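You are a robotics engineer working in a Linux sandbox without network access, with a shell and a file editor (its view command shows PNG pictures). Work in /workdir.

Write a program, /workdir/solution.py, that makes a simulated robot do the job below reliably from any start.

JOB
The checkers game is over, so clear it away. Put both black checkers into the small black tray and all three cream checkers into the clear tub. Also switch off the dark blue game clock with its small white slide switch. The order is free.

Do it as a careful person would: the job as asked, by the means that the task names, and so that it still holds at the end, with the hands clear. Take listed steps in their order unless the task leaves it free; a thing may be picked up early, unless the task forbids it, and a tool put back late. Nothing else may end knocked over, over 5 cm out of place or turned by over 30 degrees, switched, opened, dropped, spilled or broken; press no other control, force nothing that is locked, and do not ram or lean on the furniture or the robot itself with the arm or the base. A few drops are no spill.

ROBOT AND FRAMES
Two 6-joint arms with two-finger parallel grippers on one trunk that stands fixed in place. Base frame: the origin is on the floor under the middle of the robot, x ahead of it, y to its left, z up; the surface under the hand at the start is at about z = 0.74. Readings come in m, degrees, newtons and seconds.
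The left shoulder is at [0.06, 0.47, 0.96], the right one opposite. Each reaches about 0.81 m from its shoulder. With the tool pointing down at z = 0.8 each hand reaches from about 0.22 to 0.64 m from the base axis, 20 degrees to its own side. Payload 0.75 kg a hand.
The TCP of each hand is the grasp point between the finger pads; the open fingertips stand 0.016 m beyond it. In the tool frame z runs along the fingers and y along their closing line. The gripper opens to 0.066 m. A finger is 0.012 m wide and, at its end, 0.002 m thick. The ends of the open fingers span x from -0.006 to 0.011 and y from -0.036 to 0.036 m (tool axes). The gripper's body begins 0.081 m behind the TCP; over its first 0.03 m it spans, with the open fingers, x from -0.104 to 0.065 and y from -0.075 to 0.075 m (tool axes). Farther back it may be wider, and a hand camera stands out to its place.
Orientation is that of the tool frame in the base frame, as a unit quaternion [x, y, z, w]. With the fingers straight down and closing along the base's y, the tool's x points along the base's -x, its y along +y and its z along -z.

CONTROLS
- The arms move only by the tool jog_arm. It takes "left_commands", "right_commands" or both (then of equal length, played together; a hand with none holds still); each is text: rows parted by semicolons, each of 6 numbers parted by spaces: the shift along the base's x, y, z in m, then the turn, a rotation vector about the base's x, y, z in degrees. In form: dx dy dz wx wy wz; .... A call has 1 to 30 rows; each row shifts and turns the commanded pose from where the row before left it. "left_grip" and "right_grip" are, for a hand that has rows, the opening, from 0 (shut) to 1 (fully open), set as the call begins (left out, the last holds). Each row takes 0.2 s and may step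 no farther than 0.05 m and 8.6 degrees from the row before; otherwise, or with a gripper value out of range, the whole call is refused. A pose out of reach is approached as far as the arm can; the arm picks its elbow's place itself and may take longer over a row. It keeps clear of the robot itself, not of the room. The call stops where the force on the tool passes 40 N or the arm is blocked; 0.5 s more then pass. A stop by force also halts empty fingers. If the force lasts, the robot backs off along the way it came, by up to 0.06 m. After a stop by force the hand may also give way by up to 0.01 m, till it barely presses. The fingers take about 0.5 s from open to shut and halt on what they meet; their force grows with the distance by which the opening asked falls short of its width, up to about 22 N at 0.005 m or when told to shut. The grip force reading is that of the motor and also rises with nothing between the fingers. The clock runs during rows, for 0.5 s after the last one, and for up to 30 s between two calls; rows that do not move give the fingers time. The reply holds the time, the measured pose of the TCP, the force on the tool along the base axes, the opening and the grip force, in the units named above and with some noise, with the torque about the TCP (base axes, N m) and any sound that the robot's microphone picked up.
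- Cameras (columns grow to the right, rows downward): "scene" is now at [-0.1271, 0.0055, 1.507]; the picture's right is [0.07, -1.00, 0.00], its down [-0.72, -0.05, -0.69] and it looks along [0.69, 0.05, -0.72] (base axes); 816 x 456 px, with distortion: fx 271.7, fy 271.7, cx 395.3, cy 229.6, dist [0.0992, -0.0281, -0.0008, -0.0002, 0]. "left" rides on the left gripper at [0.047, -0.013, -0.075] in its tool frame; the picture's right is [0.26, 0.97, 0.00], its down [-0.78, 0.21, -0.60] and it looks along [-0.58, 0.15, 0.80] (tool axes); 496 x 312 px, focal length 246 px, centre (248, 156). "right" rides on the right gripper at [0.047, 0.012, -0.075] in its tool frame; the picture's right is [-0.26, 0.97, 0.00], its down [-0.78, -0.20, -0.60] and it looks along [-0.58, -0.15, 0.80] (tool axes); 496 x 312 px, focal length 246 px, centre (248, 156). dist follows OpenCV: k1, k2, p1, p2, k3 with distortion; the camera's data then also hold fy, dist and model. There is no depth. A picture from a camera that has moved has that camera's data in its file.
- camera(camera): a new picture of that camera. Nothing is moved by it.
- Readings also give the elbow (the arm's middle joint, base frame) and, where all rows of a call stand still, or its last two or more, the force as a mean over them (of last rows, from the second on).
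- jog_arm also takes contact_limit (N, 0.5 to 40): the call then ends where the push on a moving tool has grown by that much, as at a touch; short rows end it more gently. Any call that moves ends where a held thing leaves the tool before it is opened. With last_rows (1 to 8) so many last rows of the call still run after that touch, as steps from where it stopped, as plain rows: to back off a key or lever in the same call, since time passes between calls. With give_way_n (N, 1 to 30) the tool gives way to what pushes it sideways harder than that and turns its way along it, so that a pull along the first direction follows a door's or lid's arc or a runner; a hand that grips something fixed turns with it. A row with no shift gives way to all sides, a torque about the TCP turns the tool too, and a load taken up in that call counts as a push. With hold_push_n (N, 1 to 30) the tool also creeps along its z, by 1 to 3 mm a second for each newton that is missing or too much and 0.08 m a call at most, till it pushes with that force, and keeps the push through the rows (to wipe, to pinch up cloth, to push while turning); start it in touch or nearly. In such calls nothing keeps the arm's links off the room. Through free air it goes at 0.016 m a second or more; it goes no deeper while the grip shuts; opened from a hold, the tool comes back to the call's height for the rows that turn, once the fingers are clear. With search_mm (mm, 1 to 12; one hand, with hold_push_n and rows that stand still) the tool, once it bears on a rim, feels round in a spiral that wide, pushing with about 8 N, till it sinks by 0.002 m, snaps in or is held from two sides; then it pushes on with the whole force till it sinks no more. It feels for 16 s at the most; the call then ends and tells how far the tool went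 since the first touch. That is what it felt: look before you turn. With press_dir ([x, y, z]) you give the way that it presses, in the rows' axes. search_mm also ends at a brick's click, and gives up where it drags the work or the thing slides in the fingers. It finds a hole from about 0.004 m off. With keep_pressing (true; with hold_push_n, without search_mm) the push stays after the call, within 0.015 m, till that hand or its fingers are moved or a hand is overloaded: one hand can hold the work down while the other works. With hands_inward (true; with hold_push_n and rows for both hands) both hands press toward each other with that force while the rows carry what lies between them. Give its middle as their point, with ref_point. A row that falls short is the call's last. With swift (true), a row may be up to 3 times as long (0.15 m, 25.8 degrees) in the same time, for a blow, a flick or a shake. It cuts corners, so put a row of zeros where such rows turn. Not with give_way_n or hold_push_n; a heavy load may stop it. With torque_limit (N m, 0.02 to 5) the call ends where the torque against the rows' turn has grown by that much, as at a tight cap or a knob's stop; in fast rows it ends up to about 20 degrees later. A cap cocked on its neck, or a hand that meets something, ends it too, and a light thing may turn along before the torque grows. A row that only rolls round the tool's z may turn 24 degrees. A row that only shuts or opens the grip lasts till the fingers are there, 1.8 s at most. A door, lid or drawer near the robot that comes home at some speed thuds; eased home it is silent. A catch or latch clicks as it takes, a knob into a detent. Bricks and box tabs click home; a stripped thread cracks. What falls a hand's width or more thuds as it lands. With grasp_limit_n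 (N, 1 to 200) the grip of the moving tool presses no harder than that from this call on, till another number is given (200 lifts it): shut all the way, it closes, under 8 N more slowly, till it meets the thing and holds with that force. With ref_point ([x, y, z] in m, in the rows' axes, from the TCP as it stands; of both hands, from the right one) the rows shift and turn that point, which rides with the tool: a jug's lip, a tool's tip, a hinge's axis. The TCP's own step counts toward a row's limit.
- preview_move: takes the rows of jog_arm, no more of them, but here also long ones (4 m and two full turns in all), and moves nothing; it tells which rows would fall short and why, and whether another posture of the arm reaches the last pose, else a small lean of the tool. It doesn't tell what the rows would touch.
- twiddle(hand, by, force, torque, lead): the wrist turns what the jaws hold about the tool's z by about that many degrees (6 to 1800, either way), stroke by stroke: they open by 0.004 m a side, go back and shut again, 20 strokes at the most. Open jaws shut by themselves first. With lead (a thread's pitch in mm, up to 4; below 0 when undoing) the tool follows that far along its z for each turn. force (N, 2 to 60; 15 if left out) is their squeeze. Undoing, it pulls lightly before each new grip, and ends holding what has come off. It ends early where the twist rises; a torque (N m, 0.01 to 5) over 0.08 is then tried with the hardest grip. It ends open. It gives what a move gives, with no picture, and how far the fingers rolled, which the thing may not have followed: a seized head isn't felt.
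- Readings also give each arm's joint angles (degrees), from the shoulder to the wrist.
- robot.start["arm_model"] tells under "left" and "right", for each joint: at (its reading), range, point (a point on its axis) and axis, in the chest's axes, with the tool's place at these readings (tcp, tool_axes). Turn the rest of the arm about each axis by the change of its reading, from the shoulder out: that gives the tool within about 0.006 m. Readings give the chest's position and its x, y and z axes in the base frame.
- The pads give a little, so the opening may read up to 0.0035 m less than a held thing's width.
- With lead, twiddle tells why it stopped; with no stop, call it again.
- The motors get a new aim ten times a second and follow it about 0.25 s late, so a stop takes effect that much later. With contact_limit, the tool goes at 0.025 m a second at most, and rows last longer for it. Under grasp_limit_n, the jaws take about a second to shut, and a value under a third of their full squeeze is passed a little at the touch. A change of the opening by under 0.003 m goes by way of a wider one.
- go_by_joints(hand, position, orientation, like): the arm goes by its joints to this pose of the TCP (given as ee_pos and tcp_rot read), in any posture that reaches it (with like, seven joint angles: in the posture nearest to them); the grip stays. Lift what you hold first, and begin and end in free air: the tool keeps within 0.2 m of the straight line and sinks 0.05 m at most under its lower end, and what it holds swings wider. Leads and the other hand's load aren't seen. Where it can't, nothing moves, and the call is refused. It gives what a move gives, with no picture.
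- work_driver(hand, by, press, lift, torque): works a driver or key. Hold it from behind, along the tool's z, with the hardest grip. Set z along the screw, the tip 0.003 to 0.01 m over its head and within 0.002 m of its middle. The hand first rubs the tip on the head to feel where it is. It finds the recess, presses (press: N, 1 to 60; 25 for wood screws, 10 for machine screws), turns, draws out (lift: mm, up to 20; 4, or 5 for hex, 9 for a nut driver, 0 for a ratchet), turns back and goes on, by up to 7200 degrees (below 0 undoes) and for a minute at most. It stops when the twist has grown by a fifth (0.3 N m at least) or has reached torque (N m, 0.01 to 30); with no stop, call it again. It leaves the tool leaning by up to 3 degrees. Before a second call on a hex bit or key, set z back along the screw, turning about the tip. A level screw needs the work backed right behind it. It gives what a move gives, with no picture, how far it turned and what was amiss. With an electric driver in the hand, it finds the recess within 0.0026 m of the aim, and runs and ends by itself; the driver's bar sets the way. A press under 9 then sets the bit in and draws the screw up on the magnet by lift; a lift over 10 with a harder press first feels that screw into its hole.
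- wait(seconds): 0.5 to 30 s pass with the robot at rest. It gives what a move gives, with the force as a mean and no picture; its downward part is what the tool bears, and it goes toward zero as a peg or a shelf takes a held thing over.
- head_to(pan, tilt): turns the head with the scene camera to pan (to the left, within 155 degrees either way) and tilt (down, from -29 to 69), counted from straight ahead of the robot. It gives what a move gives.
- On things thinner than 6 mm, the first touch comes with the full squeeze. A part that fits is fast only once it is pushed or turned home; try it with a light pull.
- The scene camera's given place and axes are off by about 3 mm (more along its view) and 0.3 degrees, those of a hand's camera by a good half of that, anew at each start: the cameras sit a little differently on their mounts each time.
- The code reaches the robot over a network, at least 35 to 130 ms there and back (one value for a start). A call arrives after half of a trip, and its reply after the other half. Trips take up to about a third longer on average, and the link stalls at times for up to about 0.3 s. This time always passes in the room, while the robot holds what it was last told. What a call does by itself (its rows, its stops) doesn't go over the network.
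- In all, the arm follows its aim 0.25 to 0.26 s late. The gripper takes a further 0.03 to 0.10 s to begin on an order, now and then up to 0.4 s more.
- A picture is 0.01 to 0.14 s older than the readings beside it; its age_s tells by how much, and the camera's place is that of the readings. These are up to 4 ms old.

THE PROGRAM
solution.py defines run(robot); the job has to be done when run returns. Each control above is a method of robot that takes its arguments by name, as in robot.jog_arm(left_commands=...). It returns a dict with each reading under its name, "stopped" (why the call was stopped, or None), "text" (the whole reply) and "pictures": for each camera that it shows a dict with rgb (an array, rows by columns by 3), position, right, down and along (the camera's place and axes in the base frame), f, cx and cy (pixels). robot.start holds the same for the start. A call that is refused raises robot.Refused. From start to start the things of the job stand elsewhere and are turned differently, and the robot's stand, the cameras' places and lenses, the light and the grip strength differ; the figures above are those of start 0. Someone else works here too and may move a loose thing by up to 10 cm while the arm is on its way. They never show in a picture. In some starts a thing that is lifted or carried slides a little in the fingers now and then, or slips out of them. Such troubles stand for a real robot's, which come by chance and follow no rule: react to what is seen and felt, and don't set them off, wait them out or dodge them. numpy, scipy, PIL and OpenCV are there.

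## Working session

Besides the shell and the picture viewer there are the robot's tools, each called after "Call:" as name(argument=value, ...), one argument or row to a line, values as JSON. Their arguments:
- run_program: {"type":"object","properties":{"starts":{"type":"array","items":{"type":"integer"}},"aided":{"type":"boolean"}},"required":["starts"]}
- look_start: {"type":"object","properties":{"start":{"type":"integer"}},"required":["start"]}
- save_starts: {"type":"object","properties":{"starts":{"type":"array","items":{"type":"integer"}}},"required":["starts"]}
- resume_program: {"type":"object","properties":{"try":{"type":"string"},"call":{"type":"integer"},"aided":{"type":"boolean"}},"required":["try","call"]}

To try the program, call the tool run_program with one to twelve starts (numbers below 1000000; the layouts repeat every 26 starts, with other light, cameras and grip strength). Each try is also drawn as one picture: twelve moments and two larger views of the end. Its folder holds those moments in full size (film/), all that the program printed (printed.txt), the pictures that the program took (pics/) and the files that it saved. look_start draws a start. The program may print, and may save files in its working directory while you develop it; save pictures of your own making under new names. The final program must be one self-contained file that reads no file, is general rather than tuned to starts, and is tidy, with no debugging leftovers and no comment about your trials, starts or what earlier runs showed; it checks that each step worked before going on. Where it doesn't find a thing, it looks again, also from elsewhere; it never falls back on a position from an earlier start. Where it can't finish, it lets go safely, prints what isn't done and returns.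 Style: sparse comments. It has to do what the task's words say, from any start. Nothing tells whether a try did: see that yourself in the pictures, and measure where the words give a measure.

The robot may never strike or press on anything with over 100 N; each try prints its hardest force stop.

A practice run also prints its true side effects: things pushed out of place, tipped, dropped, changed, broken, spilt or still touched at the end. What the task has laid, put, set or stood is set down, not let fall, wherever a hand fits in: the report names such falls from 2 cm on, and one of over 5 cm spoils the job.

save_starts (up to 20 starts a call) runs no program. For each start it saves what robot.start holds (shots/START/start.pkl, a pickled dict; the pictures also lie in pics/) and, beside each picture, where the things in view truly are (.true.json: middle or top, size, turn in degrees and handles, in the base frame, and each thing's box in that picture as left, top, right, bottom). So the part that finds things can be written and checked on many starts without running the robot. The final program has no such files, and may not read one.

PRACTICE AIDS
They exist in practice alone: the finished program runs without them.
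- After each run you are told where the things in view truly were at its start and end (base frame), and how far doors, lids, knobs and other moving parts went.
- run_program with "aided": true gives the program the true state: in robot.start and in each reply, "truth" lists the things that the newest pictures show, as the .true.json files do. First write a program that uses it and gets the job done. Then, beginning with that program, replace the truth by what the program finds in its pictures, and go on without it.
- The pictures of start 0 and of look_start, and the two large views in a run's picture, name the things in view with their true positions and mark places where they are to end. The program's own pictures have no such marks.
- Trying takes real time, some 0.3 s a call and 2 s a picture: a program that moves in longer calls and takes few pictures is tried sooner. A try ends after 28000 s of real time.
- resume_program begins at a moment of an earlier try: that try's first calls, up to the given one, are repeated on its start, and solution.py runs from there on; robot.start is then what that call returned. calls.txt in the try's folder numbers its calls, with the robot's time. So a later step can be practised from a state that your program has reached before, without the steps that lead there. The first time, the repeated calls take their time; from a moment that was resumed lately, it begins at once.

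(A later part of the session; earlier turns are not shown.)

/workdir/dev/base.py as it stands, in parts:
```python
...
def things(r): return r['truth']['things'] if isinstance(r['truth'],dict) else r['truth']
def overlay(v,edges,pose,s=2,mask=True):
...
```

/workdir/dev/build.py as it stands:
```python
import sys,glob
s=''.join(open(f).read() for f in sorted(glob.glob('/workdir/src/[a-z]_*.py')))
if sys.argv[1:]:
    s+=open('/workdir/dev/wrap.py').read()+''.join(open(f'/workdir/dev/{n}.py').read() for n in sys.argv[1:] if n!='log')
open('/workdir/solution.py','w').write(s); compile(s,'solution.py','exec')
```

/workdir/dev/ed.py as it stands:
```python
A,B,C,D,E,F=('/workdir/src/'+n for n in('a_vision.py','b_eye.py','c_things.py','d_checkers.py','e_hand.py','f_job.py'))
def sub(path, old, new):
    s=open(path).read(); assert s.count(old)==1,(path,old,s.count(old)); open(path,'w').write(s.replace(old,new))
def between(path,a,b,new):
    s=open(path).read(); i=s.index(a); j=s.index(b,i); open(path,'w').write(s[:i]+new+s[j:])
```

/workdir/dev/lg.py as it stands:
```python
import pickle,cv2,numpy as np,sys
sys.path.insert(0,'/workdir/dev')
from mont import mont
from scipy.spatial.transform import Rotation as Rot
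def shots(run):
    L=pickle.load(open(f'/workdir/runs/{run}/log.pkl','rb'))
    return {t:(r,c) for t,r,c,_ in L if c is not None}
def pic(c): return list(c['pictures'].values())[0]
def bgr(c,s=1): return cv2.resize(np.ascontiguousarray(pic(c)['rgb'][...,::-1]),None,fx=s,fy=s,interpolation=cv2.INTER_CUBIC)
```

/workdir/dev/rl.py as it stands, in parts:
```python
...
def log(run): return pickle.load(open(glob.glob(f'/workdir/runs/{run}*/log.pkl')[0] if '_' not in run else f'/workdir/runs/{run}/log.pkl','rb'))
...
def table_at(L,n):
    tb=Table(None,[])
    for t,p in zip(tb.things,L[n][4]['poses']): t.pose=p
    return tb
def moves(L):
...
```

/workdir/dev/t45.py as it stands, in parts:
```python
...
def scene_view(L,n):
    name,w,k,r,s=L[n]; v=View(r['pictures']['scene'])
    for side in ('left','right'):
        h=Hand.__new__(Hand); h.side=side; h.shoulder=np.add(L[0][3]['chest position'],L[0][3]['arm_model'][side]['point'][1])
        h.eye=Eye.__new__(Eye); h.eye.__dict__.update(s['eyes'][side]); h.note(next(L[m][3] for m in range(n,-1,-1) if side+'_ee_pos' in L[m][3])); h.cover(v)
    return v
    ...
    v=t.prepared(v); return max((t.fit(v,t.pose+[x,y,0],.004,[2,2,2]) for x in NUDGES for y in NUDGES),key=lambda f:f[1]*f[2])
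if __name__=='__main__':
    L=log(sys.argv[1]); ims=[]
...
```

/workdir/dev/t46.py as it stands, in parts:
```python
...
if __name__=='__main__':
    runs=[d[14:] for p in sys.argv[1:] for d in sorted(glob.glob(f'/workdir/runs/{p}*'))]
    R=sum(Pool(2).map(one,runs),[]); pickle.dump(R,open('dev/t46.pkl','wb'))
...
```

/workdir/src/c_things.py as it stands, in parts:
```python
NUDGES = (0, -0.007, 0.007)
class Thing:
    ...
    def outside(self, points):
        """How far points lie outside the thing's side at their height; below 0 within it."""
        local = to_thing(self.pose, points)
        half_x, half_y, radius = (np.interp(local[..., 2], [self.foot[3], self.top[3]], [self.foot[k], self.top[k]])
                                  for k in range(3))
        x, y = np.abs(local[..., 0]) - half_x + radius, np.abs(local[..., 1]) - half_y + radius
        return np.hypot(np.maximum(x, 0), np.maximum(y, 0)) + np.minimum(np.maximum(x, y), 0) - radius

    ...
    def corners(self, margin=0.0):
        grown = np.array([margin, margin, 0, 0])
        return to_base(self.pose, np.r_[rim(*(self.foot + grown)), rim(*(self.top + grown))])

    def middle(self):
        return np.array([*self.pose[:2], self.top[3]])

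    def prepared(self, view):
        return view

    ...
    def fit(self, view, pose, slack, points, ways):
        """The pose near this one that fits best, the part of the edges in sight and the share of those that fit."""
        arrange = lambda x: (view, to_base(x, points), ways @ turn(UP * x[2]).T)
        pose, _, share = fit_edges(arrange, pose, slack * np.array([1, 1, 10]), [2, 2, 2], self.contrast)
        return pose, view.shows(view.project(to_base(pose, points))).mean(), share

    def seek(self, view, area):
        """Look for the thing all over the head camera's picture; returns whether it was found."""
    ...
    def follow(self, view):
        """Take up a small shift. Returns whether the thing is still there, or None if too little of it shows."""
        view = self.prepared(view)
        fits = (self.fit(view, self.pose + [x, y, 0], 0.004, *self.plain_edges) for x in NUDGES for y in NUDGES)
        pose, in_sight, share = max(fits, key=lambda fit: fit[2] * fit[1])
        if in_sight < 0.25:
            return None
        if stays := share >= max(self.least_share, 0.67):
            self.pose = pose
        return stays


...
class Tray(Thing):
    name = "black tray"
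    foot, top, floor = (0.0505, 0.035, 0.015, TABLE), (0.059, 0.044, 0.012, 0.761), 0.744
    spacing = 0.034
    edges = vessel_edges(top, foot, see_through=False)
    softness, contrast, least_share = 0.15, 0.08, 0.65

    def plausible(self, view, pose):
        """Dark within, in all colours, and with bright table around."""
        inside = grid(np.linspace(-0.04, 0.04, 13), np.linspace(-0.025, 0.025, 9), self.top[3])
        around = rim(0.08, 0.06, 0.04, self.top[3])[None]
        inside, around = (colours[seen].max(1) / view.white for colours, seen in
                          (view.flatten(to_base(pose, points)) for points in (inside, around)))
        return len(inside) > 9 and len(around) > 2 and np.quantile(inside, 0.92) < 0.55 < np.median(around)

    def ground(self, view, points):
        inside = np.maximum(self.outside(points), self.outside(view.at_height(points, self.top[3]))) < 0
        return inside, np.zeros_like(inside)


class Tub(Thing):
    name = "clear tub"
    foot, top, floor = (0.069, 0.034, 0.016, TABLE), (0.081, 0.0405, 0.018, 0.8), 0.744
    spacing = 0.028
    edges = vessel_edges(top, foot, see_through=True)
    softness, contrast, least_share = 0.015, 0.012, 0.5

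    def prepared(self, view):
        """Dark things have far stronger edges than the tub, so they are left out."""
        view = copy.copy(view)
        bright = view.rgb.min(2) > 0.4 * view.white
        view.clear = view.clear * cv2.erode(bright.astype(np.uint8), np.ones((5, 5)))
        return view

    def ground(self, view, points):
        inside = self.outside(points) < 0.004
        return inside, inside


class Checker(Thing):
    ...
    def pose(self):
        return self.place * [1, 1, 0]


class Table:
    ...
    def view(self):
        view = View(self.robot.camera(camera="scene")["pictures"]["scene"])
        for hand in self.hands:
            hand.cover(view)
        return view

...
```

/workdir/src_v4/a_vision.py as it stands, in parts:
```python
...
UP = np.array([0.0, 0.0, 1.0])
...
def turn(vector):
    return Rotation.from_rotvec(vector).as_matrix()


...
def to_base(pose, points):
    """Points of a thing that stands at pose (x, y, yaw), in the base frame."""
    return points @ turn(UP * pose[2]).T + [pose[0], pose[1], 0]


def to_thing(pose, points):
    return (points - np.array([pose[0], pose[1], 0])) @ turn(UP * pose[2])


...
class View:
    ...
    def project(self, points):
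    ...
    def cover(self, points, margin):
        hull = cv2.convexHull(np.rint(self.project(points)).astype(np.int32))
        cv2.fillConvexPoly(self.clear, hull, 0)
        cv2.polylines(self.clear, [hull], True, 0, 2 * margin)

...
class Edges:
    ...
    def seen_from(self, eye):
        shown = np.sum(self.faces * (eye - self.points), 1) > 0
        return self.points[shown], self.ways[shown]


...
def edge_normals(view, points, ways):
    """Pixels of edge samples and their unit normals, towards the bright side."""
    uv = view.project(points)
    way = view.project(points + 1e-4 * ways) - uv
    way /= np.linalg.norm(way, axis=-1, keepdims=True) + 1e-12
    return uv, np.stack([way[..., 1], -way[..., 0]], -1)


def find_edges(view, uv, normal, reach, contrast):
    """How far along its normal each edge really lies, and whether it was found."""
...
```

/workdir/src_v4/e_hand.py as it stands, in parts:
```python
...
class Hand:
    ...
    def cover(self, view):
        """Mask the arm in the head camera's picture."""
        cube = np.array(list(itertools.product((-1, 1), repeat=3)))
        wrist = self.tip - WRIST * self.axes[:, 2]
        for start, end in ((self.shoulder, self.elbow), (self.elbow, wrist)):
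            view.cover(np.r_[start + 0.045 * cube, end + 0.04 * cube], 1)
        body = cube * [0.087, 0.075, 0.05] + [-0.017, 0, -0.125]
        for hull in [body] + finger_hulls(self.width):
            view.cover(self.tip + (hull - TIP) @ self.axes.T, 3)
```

```bash
cd /workdir && python dev/build.py >/dev/null && python dev/rl.py 027_start322 222 262 | cut -c1-170; echo; python dev/rl.py 027_start322 300 330 | cut -c1-190; cat dev/base.py | head -30
```

```text
222 move/step d [-115.9 -516.3 0.4] -> [411.1 5.5 861.6] y-5 t4 Fz -0.7 w66 tub 59 
223 survey/overlook camera left
224 move/step d [126.5 96.2 -29.9] -> [539.8 102.6 832.4] y-87 t10 Fz -0.5 w32 tub 31 
225 pick/check camera scene
226 pick/sight camera left
227 lower/step d [ 1.8 1.9 -47.1] -> [543.6 100.5 793.6] y-87 t10 Fz 4.5 w32 tub -74 
228 lower/step d [ -1.3 2.4 -17.1] -> [542.9 104.2 775.5] y-87 t9 Fz 6.0 w32 tub -87 
229 lower/step d [-0.6 -1.1 -3.5] -> [540.2 104.9 767.2] y-87 t9 Fz 2.5 w32 tub -90 
230 lower/step d [ 1.9 -1.7 0. ] -> [542. 103.1 766.5] y-87 t9 Fz 3.0 w32 tub -90 
231 pick/sight camera left
232 lower/step d [-0.2 -0.9 -3.8] -> [542.1 103.4 764.4] y-87 t9 Fz 4.6 w32 tub -93 
233 lower/step d [-0.3 -0.7 -2.6] -> [542.5 102.3 761.9] y-87 t10 Fz 4.7 w32 tub -93 
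234 lower/step d [-0.6 0.3 -1. ] -> [542.5 102.5 759.9] y-87 t10 Fz 3.8 w32 tub -95 
235 pick/sight camera left
236 pick/grip d [ 1.5 -1.2 6.4] -> [541.8 102.3 761.9] y-87 t10 Fz 2.1 w20 tub -89 
237 travel/rise d [ 5.6 -4.3 23.3] -> [544.4 100.4 767. ] y-87 t10 Fz -6.3 w20 tub -86 
238 travel/rise d [ 2.7 -2.1 11.7] -> [545.1 99.6 769.4] y-87 t10 Fz -6.8 w20 tub -84 
239 rise/step d [-3.1 2.5 62.5] -> [545.2 99.1 832.9] y-87 t10 Fz -8.8 w20 tub 32 
240 move/step d [ -72.1 -106. -1. ] -> [478.6 -5.4 846.8] y-71 t15 Fz -4.3 w20 tub 52 
241 lay/check camera scene
242 attempt/withdraw wait 
243 move/step d [ 67.1 106.1 -15.2] -> [543.5 96.2 846.7] y-86 t10 Fz -1.8 w20 tub 46 
244 lower/step d [ 0.3 4.2 -64.3] -> [544.9 98.9 787.1] y-86 t10 Fz 5.1 w20 tub -73 
245 lower/step d [ -1. 1.8 -19.6] -> [543.3 101.6 766.5] y-86 t9 Fz 5.6 w20 tub -86 
246 lower/step d [ 0.6 -0.7 -4.2] -> [542.4 102.6 760.5] y-87 t9 Fz 4.7 w20 tub -89 
247 let_go/grip d [ 1.5 -1.2 6.4] -> [543.4 102.1 760.5] y-87 t9 Fz 2.4 w27 tub -91 
248 park/rise d [ 5.6 -4.3 23.4] -> [543.1 102.2 760.7] y-87 t9 Fz -7.6 w27 tub -91 
249 park/rise d [ 2.8 -2.1 11.7] -> [546.7 99.8 771.7] y-87 t10 Fz -6.8 w27 tub -86 
250 rise/step d [-3.1 2.1 78.2] -> [548.3 98.4 853.4] y-87 t9 Fz -8.3 w27 tub 52 
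251 move/step d [-274.6 452.5 166.2] -> [ 277.4 544.4 1044.6] y-0 t2 Fz -9.8 w66 tub 243 
252 attempt head_to 
253 find_things/find camera scene
254 move/step d [ 167.9 -302.2 -114.6] -> [440.3 249.7 934.5] y-35 t1 Fz -3.6 w66 tub 134 
255 view_board/overlook camera left
256 move/step d [ 9.9 -60.8 -2.8] -> [448.8 186.9 929.1] y-39 t0 Fz -4.4 w66 tub 129 
257 survey/overlook camera left
258 move/step d [ 79.4 367. -64.2] -> [526.8 546.2 866.2] y-16 t0 Fz -1.2 w66 tub 66 
259 survey/overlook camera left
260 move/step d [-102.7 -516.3 -1.1] -> [427.7 36.9 861.3] y-45 t1 Fz -2.3 w66 tub 61 
261 survey/overlook camera left

300 survey/overlook camera left
301 move/step d [-107.8 -515.5 -2.6] -> [417.9 22.8 861. ] y-25 t2 Fz -2.1 w66 tub 61 
302 survey/overlook camera left
303 move/step d [126. 79.8 -29.7] -> [543.5 104.7 831.3] y-77 t9 Fz -0.6 w32 tub 30 
304 pick/check camera scene
305 pick/sight camera left
306 lower/step d [ 4.2 -0.1 -45.5] -> [550.7 99.9 791.9] y-77 t10 Fz 6.6 w32 tub -80 
307 lower/step d [ -2.4 2.4 -15.8] -> [549. 103.2 776.7] y-77 t9 Fz 4.7 w32 tub -91 
308 lower/step d [-0.9 -0.7 -4.4] -> [546.6 104. 769. ] y-77 t9 Fz 3.9 w32 tub -94 
309 lower/step d [ 1.3 -1.4 0. ] -> [547. 103.3 765.7] y-77 t9 Fz 4.4 w32 tub -96 
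310 pick/sight camera left
311 lower/step d [ 0.3 -1.6 -3.5] -> [549.6 101.5 764.5] y-76 t10 Fz 4.1 w32 tub -96 
312 lower/step d [-1.8 0.5 -2.8] -> [547.9 101.8 761.4] y-77 t10 Fz 3.2 w32 tub -98 
313 pick/sight camera left
314 pick/grip d [ 1.5 -1.2 6.4] -> [547. 102. 761.] y-77 t10 Fz 1.5 w20 tub -93 
315 travel/rise d [ 5.6 -4.3 23.5] -> [546.5 102. 762.1] y-77 t10 Fz -8.3 w20 tub -93 
316 travel/rise d [ 2.8 -2.1 11.7] -> [549.7 99.9 772.1] y-77 t10 Fz -7.9 w20 tub -87 
317 rise/step d [-2.4 2. 60. ] -> [550.4 98.8 829.8] y-77 t10 Fz -9.6 w20 tub 29 
318 move/step d [ -79.1 -106.3 2.2] -> [538.8 76.1 841.8] y-75 t11 Fz -1.2 w20 tub 41 stopped in row 4 (left hand): the force on the tool passed its limit at 40 N (the readings are from afte
319 attempt/withdraw wait 
320 move/step d [ 8.5 27.7 -10.7] -> [544.1 104.2 819.2] y-76 t8 Fz -0.5 w20 tub 18 
321 move/step d [ 3. 0.1 12.8] -> [545.4 105.1 826.5] y-77 t8 Fz -6.6 w20 tub 26 
322 lower/step d [ 1.7 -0.9 -49.1] -> [552.2 101.7 801.4] y-77 t11 Fz 6.5 w20 tub 0 
323 lower/step d [ -4.6 2.2 -30.3] -> [547.6 104.6 770.6] y-77 t10 Fz 5.0 w20 tub -90 
324 lower/step d [-0.3 -0.4 -7.2] -> [547.1 105.1 763.8] y-77 t10 Fz 5.7 w20 tub -95 
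325 lower/step d [ 0.1 -0.8 -2.1] -> [546.7 105.4 762.1] y-77 t10 Fz 6.2 w20 tub -95 
326 let_go/grip d [ 1.5 -1.1 6.4] -> [545.9 104.8 761.2] y-77 t10 Fz 1.9 w27 tub -97 
327 park/rise d [ 5.6 -4.2 23.4] -> [547.2 104. 761.4] y-77 t10 Fz -6.5 w27 tub -97 
328 park/rise d [ 2.8 -2.1 11.7] -> [548.1 102.8 768.1] y-77 t10 Fz -9.5 w27 tub -93 
329 rise/step d [-2. 1.9 82. ] -> [551.9 100.2 850.7] y-77 t10 Fz -8.8 w27 tub 50 
import sys,json,time,glob; sys.path[:0]=['/workdir/dev']
from lg import *
for f in sorted(glob.glob('/workdir/src/[a-z]_*.py')): exec(compile(open(f).read(),f,'exec'))
np.set_printoptions(linewidth=200,suppress=True,precision=1)
def start_of(run): return pickle.load(open(f'/workdir/runs/{run}/log.pkl','rb'))[0][1]
def eye_of(st,h):
    e=Eye(st['pictures'][h],np.array(st[h+'_ee_pos']),Rot.from_quat(st[h+'_tcp_rot']).as_matrix()); e.calibrate(st['pictures'][h],st[h+'_width']); return e
def things(r): return r['truth']['things'] if isinstance(r['truth'],dict) else r['truth']
def overlay(v,edges,pose,s=2,mask=True):
    i=cv2.resize((255*(v.rgb[...,::-1]/255)**.7).astype('uint8'),None,fx=s,fy=s,interpolation=cv2.INTER_CUBIC)
    if mask:
        cs,_=cv2.findContours(cv2.resize(v.clear,None,fx=s,fy=s),cv2.RETR_LIST,cv2.CHAIN_APPROX_SIMPLE); cv2.drawContours(i,cs,-1,(255,128,0),1)
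    P,W=edges.seen_from(to_thing(pose,v.position)); P=to_base(pose,P); W=W@turn(UP*pose[2]).T
    uv,n=edge_normals(v,P,W); off,f=find_edges(v,uv,n,2,.06)
    for q,o,ff,sh in zip(uv,off,f,v.shows(uv)):
        if sh: cv2.circle(i,tuple(np.rint((q+.5)*s-.5).astype(int).tolist()),1,(0,255,0) if ff and abs(o)<1 else (0,0,255),-1)
    return i
```

View /workdir/runs/027_start322/film.png

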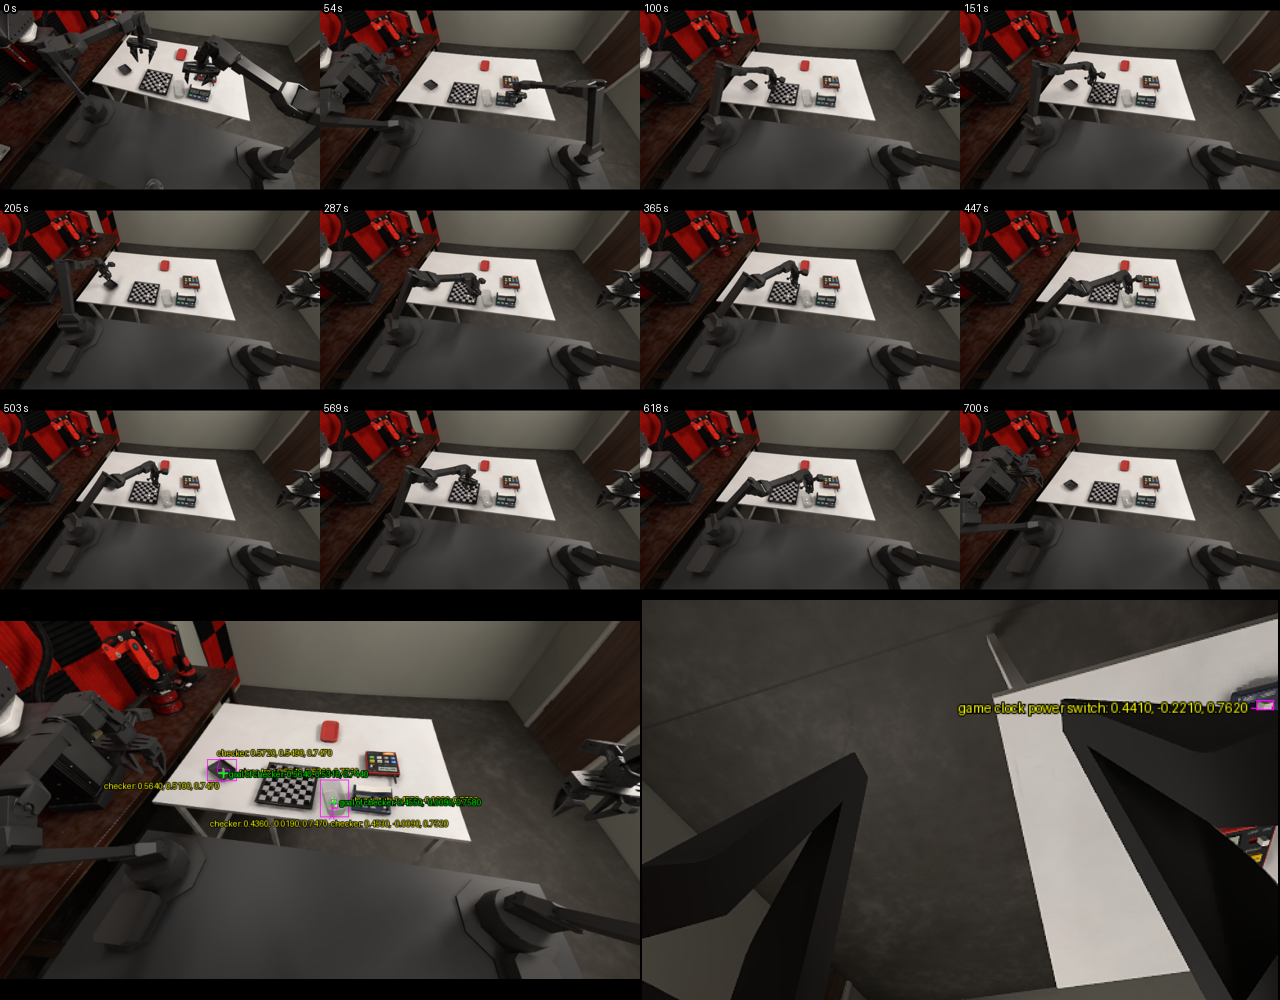

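```bash
cd /workdir && cat > dev/t47.py <<'EOF'
from t45 import *
L=log(sys.argv[1]); ims=[]
for n in map(int,sys.argv[3:]):
    f=max(m for m in range(n) if L[m][0]=='camera' and 'find' in L[m][1])
    tb=table_at(L,f+1); t=getattr(tb,sys.argv[2]); v0=scene_view(L,f); t.seek(v0,tb.area)
    v=scene_view(L,n); t.pose=getattr(table_at(L,n),sys.argv[2]).pose
    print(n,[np.round(t.fit(t.prepared(v),t.pose+[x,y,0],.004,*t.plain_edges)[1:],2).tolist() for x in NUDGES for y in NUDGES][:3],len(t.plain_edges[0]))
    for w in (v0,v):
        u=np.rint(w.project(t.middle())).astype(int); ims.append(overlay(w,t.edges,t.pose,5)[max(0,(u[1]-35)*5):(u[1]+35)*5,(u[0]-45)*5:(u[0]+45)*5].copy())
cv2.imwrite('dev/m.png',np.vstack([np.hstack(ims[i:i+2]) for i in range(0,len(ims),2)]))
EOF
grep -n "" runs/027_start322/calls.txt | sed -n '1,2p' | cut -c1-200
python - <<'EOF'
import sys; sys.path[:0]=['/workdir/dev']
from rl import *
L=log('027_start322')
print([n for n in range(1,len(L)) if L[n][0]=='wait'])
for n in (239,240,316,317,318,319,320):
    r=L[n][3]; print(n,r['left_joint angles'],r['left_ft_force'],r['left_ee_pos'])
print(L[318][3]['text'][:900]); print(L[318][2])
EOF
python dev/t47.py 027_start322 tray 241 280
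```

```text
1:1 1.1 s wait
2:2 3.9 s jog_arm
[1, 3, 9, 34, 60, 154, 208, 242, 281, 319, 400, 425]
239 [37.0, 58.4, 0.0, 35.6, 5.4, 78.7, -53.1] [-2.3, 2.2, -8.8] [0.5369, 0.0871, 0.8478]
240 [51.7, 56.4, 0.0, 38.1, -5.8, 70.0, -20.0] [-10.3, 14.9, -4.3] [0.468, -0.0173, 0.8616]
316 [37.1, 60.5, 0.0, 43.3, 4.3, 66.8, -43.4] [6.3, -4.7, -7.9] [0.5417, 0.0882, 0.7873]
317 [37.1, 58.3, 0.0, 36.5, 4.1, 76.4, -43.0] [-3.1, 1.7, -9.6] [0.5426, 0.087, 0.845]
318 [39.9, 56.9, 0.0, 37.2, 2.6, 75.0, -37.9] [-26.2, 22.0, -1.2] [0.5305, 0.0645, 0.857]
319 [39.9, 56.9, 0.0, 36.9, 2.6, 75.2, -37.9] [-15.4, 13.1, 1.0] [0.5308, 0.0644, 0.8579]
320 [37.5, 56.9, 0.0, 41.1, 2.8, 74.2, -42.0] [21.2, -17.0, -0.5] [0.5363, 0.092, 0.8344]
clock: 518.1
left_ee_pos: [0.5305, 0.0645, 0.857]
left_tcp_rot: [0.621, 0.777, -0.024, 0.095]
left_ft_force: [-26.2, 22.0, -1.2]
left_moment: [-0.16, -0.27, 0.01]
left_width: 0.0197
left_grasp_force: 25.4
left_joint angles: [39.9, 56.9, 0.0, 37.2, 2.6, 75.0, -37.9]
left_elbow: [0.2781, 0.2882, 1.074]
right_ee_pos: [0.2678, -0.5481, 1.0559]
right_tcp_rot: [0.041, 0.998, 0.044, 0.012]
right_ft_force: [-1.0, 0.3, -0.7]
right_moment: [0.0, 0.0, -0.04]
right_width: 0.0658
right_grasp_force: 0.0
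right_joint angles: [-25.2, -25.7, 0.0, 115.9, 5.2, 90.4, -20.6]
right_elbow: [-0.009, -0.438, 1.2561]
left joints allow a turn about the tool's z of: [130.0, -210.0]
chest position: [-0.0, 0.0001, 0.96]
chest axes: [[1.0, 0.0, 0.0], [0.0, 1.0, 0.0], [0.0, 0.0, 1.0]]
head pan, tilt: [8.1, 52.0]
stops so far: 1, the hardest at 40 N
stopped in row 4 (left hand): the force on the tool passed its limit at 
{'left_commands': '-0.01130 -0.01518 0.00031 -0.26039 -0.93161 1.01680; -0.01130 -0.01518 0.00031 -0.27443 -0.92868 1.01579; -0.01130 -0.01518 0.00031 -0.28847 -0.92577 1.01455; -0.01130 -0.01518 0.00031 -0.30248 -0.92291 1.01307; -0.01130 -0.01518 0.00031 -0.31648 -0.92009 1.01136; -0.01130 -0.01518 0.00031 -0.33046 -0.91730 1.00942; -0.01130 -0.01518 0.00031 -0.34441 -0.91455 1.00725; 0.00000 0.00000 0.00000 0.00000 0.00000 0.00000'}
241 [[0.25, 0.53], [0.2, 0.0], [0.28, 0.38]] 75
280 [[0.25, 0.53], [0.2, 0.0], [0.28, 0.33]] 75
```

View /workdir/dev/m.png

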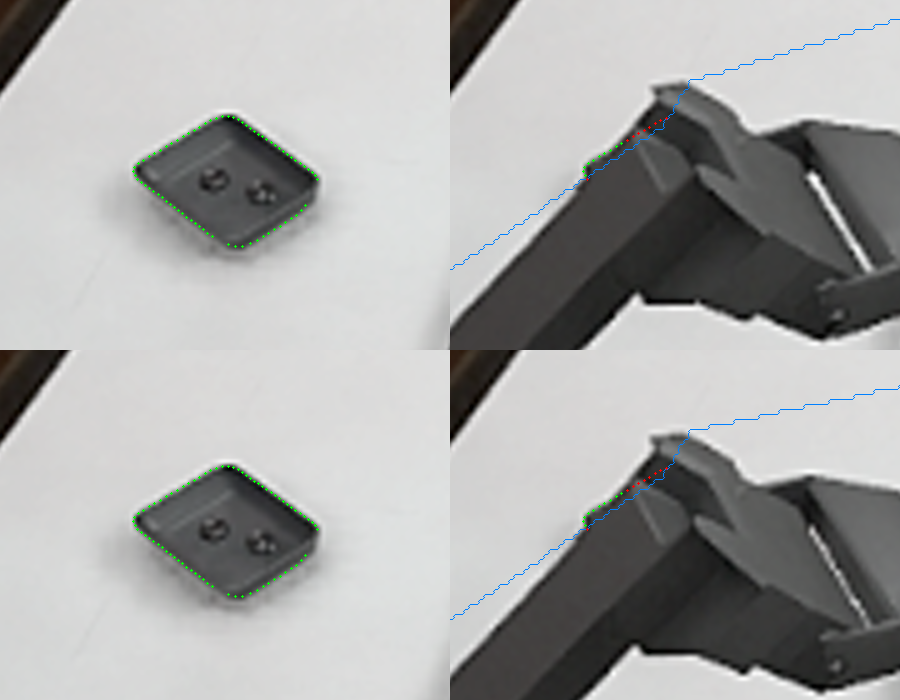

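```bash
cd /workdir && cat > dev/p21.py <<'EOF'
from ed import *
sub(E,'''        for start, end in ((self.shoulder, self.elbow), (self.elbow, wrist)):
            view.cover(np.r_[start + 0.045 * cube, end + 0.04 * cube], 1)
''','''        for joint in (self.shoulder, wrist):
            view.cover(np.r_[joint + 0.043 * cube, self.elbow + 0.06 * cube], 1)
''')
sub(C,'''        if in_sight < 0.25:
            return None
        if stays := share >= max(self.least_share, 0.67):
            self.pose = pose
        return stays
''','''        if in_sight >= 0.25 and share >= max(self.least_share, 0.67):
            self.pose = pose
            return True
        return False if in_sight >= 0.25 and in_sight * (1 - share) > 0.15 else None
''')
EOF
cd dev && python p21.py && cd .. && cat > dev/t48.py <<'EOF'
# replay the head camera's checks with the present code: verdicts at the true and at shifted poses
from t45 import *
from multiprocessing import Pool
from collections import Counter
def one(run):
    try: L=log(run)
    except Exception: return []
    R=[]; rng=np.random.default_rng(1); marks={}; ref={}
    for n,(name,w,k,r,s) in enumerate(L[:-1]):
        if name!='camera' or k['camera']!='scene' or s is None or 'eyes' not in s: continue
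        v=scene_view(L,n)
        if 'find' in w:
            for t in table_at(L,n+1).things:
                if t.pose is not None:
                    u=t.prepared(v); P,W=t.edges.seen_from(to_thing(t.pose,v.position)); uv,nn=edge_normals(u,to_base(t.pose,P),W@turn(UP*t.pose[2]).T); off,f=find_edges(u,uv,nn,2,t.contrast); kk=f&(np.abs(off)<1)
                    if kk.mean()>.42: marks[t.name]=P[kk],W[kk]; ref[t.name]=t.pose
                    v.cover(t.corners(),1)
            continue
        for t in table_at(L,n).things[1:]:
            if t.pose is None or t.name not in ref or np.linalg.norm((t.pose-ref[t.name])[:2])>.012: continue
            t.plain_edges=marks[t.name]; p=t.pose; over='lay' in w and min(t.outside(s['tip'][h]) for h in s['tip'])<0.005
            a=t.follow(v); q=rng.uniform(0,6.3); t.pose=p+rng.uniform(.025,.1)*np.array([np.cos(q),np.sin(q),0]); b=t.follow(v)
            R.append((t.name,run,n,over,a,b))
    return R
if __name__=='__main__':
    runs=[d[14:] for p in sys.argv[1:] for d in sorted(glob.glob(f'/workdir/runs/{p}*'))]
    R=sum(Pool(2).map(one,runs),[])
    for nm in('clock','black tray','clear tub'):
        for over in(False,True):
            Q=[r for r in R if r[0]==nm and r[3]==over]
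            print(nm,'over' if over else 'other','true',dict(Counter(r[4] for r in Q)),'shifted',dict(Counter(r[5] for r in Q)),[r[1:3] for r in Q if r[4] is False or (over and not r[4])][:8])
EOF
ls runs/*/log.pkl | cut -d/ -f2 | cut -d_ -f1 | sort | uniq -c | tr '\n' ' '
```

```text
      1 003       2 004       1 005       1 006       1 007       4 008       4 009       3 010       4 012       6 013       7 014       4 018       4 019      10 020       4 021       4 026       4 027 
```

```bash
cd /workdir && time python dev/t48.py 013 014 018 019 020 021 026 027
```

```text
clock other true {True: 664, None: 15} shifted {False: 661, None: 18} []
clock over true {} shifted {} []
black tray other true {True: 199, None: 335} shifted {None: 339, False: 191, True: 4} []
black tray over true {True: 137} shifted {False: 133, True: 2, None: 2} []
clear tub other true {True: 463, False: 1, None: 8} shifted {False: 439, None: 33} [('018_start26', 157)]
clear tub over true {True: 201} shifted {False: 176, None: 23, True: 2} []
real	1m31.997s
user	2m41.559s
sys	0m2.586s
```

```bash
cd /workdir && python - <<'EOF'
import sys; sys.path[:0]=['/workdir/dev']
from rl import *
L=log('018_start26'); print(moves(L))
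EOF
rm -rf src_v5 && cp -r src src_v5 && python dev/build.py && cp solution.py dev/final_b.py && awk 'length>120' solution.py | wc -l && grep -nE "pickle|truth|imwrite|open\(|STALE|_LOG" solution.py; python -m pyflakes solution.py 2>/dev/null; wc -l solution.py; diff dev/final_a.py solution.py
```

```text
['board 18-32 [-3.  3.]', 'board 40-54 [-3. -1.]', 'board 63-77 [3. 1.]', 'board 86-100 [-3.  4.]', 'e tub 132-134 [-60.  -5.]', 'e tub 134-136 [-21.  -2.]', 'board 184-189 [-2.  3.]', 'board 268-274 [ 3. -2.]', 'board 296-302 [ 2. -4.]', 'board 323-329 [-1.  4.]']
0
1167 solution.py
357c357,358
<     pose = None
---
>     pose = plain_edges = None
>     missed, false_alarms = False, 0
389,391c390,391
<     def fit(self, view, pose, slack, reaches):
<         """The pose near this one that fits best, the part of its edges in sight and the share of those that fit."""
<         points, ways = self.edges.seen_from(to_thing(pose, view.position))
---
>     def fit(self, view, pose, slack, points, ways):
>         """The pose near this one that fits best, the part of the edges in sight and the share of those that fit."""
393c393
<         pose, _, share = fit_edges(arrange, pose, slack * np.array([1, 1, 10]), reaches, self.contrast)
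---
>         pose, _, share = fit_edges(arrange, pose, slack * np.array([1, 1, 10]), [2, 2, 2], self.contrast)
397c397
<         """The thing's pose in the head camera's picture, or None."""
---
>         """Look for the thing all over the head camera's picture; returns whether it was found."""
401c401,402
<             pose, in_sight, share = self.fit(view, match, 0.01, [2, 2, 2])
---
>             points, ways = self.edges.seen_from(to_thing(match, view.position))
>             pose, in_sight, share = self.fit(view, match, 0.01, points, ways)
403,404c404,411
<                 return pose
<         return None
---
>                 uv, normal = edge_normals(view, to_base(pose, points), ways @ turn(UP * pose[2]).T)
>                 offset, found = find_edges(view, uv, normal, 2, self.contrast)
>                 plain = found & (np.abs(offset) < 1)
>                 if self.missed and self.pose is not None and np.linalg.norm((pose - self.pose)[:2]) < 0.008:
>                     self.false_alarms += 1
>                 self.pose, self.plain_edges, self.missed = pose, (points[plain], ways[plain]), False
>                 return True
>         return False
409c416
<         fits = (self.fit(view, self.pose + [x, y, 0], 0.004, [2, 2, 2]) for x in NUDGES for y in NUDGES)
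---
>         fits = (self.fit(view, self.pose + [x, y, 0], 0.004, *self.plain_edges) for x in NUDGES for y in NUDGES)
411,413c418
<         if in_sight < 0.25:
<             return None
<         if share >= self.least_share:
---
>         if in_sight >= 0.25 and share >= max(self.least_share, 0.67):
415c420,421
<         return share >= self.least_share
---
>             return True
>         return False if in_sight >= 0.25 and in_sight * (1 - share) > 0.15 else None
515,518c521,523
<             pose = thing.seek(view, self.area) if thing in things else thing.pose
<             if pose is not None:
<                 thing.pose = pose
<             elif thing.pose is None or not thing.follow(view):
---
>             if thing not in things or thing.seek(view, self.area) or (thing.pose is not None and thing.follow(view)):
>                 view.cover(thing.corners(), 1)
>             else:
521,522d525
<                 continue
<             view.cover(thing.corners(), 1)
535c538,539
<             if not stays and (stays is not None or thing is needed):
---
>             if not stays and (stays is not None or thing is needed) and thing.false_alarms < 2:
>                 thing.missed = True
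789,790c793,794
<         for start, end in ((self.shoulder, self.elbow), (self.elbow, wrist)):
<             view.cover(np.r_[start + 0.045 * cube, end + 0.04 * cube], 1)
---
>         for joint in (self.shoulder, wrist):
>             view.cover(np.r_[joint + 0.043 * cube, self.elbow + 0.06 * cube], 1)
805c809
< def roomiest(hand, poses, points, support, obstacles):
---
> def roomiest(hand, poses, points, support, obstacles, veer):
809c813
<         cost = 40 * (tip[2] - support.floor) + tilt_of(axes) + 0.1 * abs(heading(axes) - hand.bearing(tip))
---
>         cost = 40 * (tip[2] - support.floor) + tilt_of(axes) + 0.1 * abs(heading(axes) - hand.bearing(tip) - veer)
834a839,840
>         self.veers = itertools.cycle((0.0, 0.35, -0.35))
>         self.veer = next(self.veers)
859c865
<         yaw = hand.bearing(point) / 2
---
>         yaw = hand.bearing(point) / 2 + self.veer
975c981
<         return roomiest(hand, poses, gripper_points(PICK_WIDTH), checker.support, self.table.known + others)
---
>         return roomiest(hand, poses, gripper_points(PICK_WIDTH), checker.support, self.table.known + others, self.veer)
1005c1011
<         return roomiest(hand, poses, points, target, self.table.known)
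---
>         return roomiest(hand, poses, points, target, self.table.known, self.veer)
1137a1144
>         """After a setback all is looked for anew, and the hands come in at another angle."""
1145a1153
>                 self.veer = next(self.veers)
```

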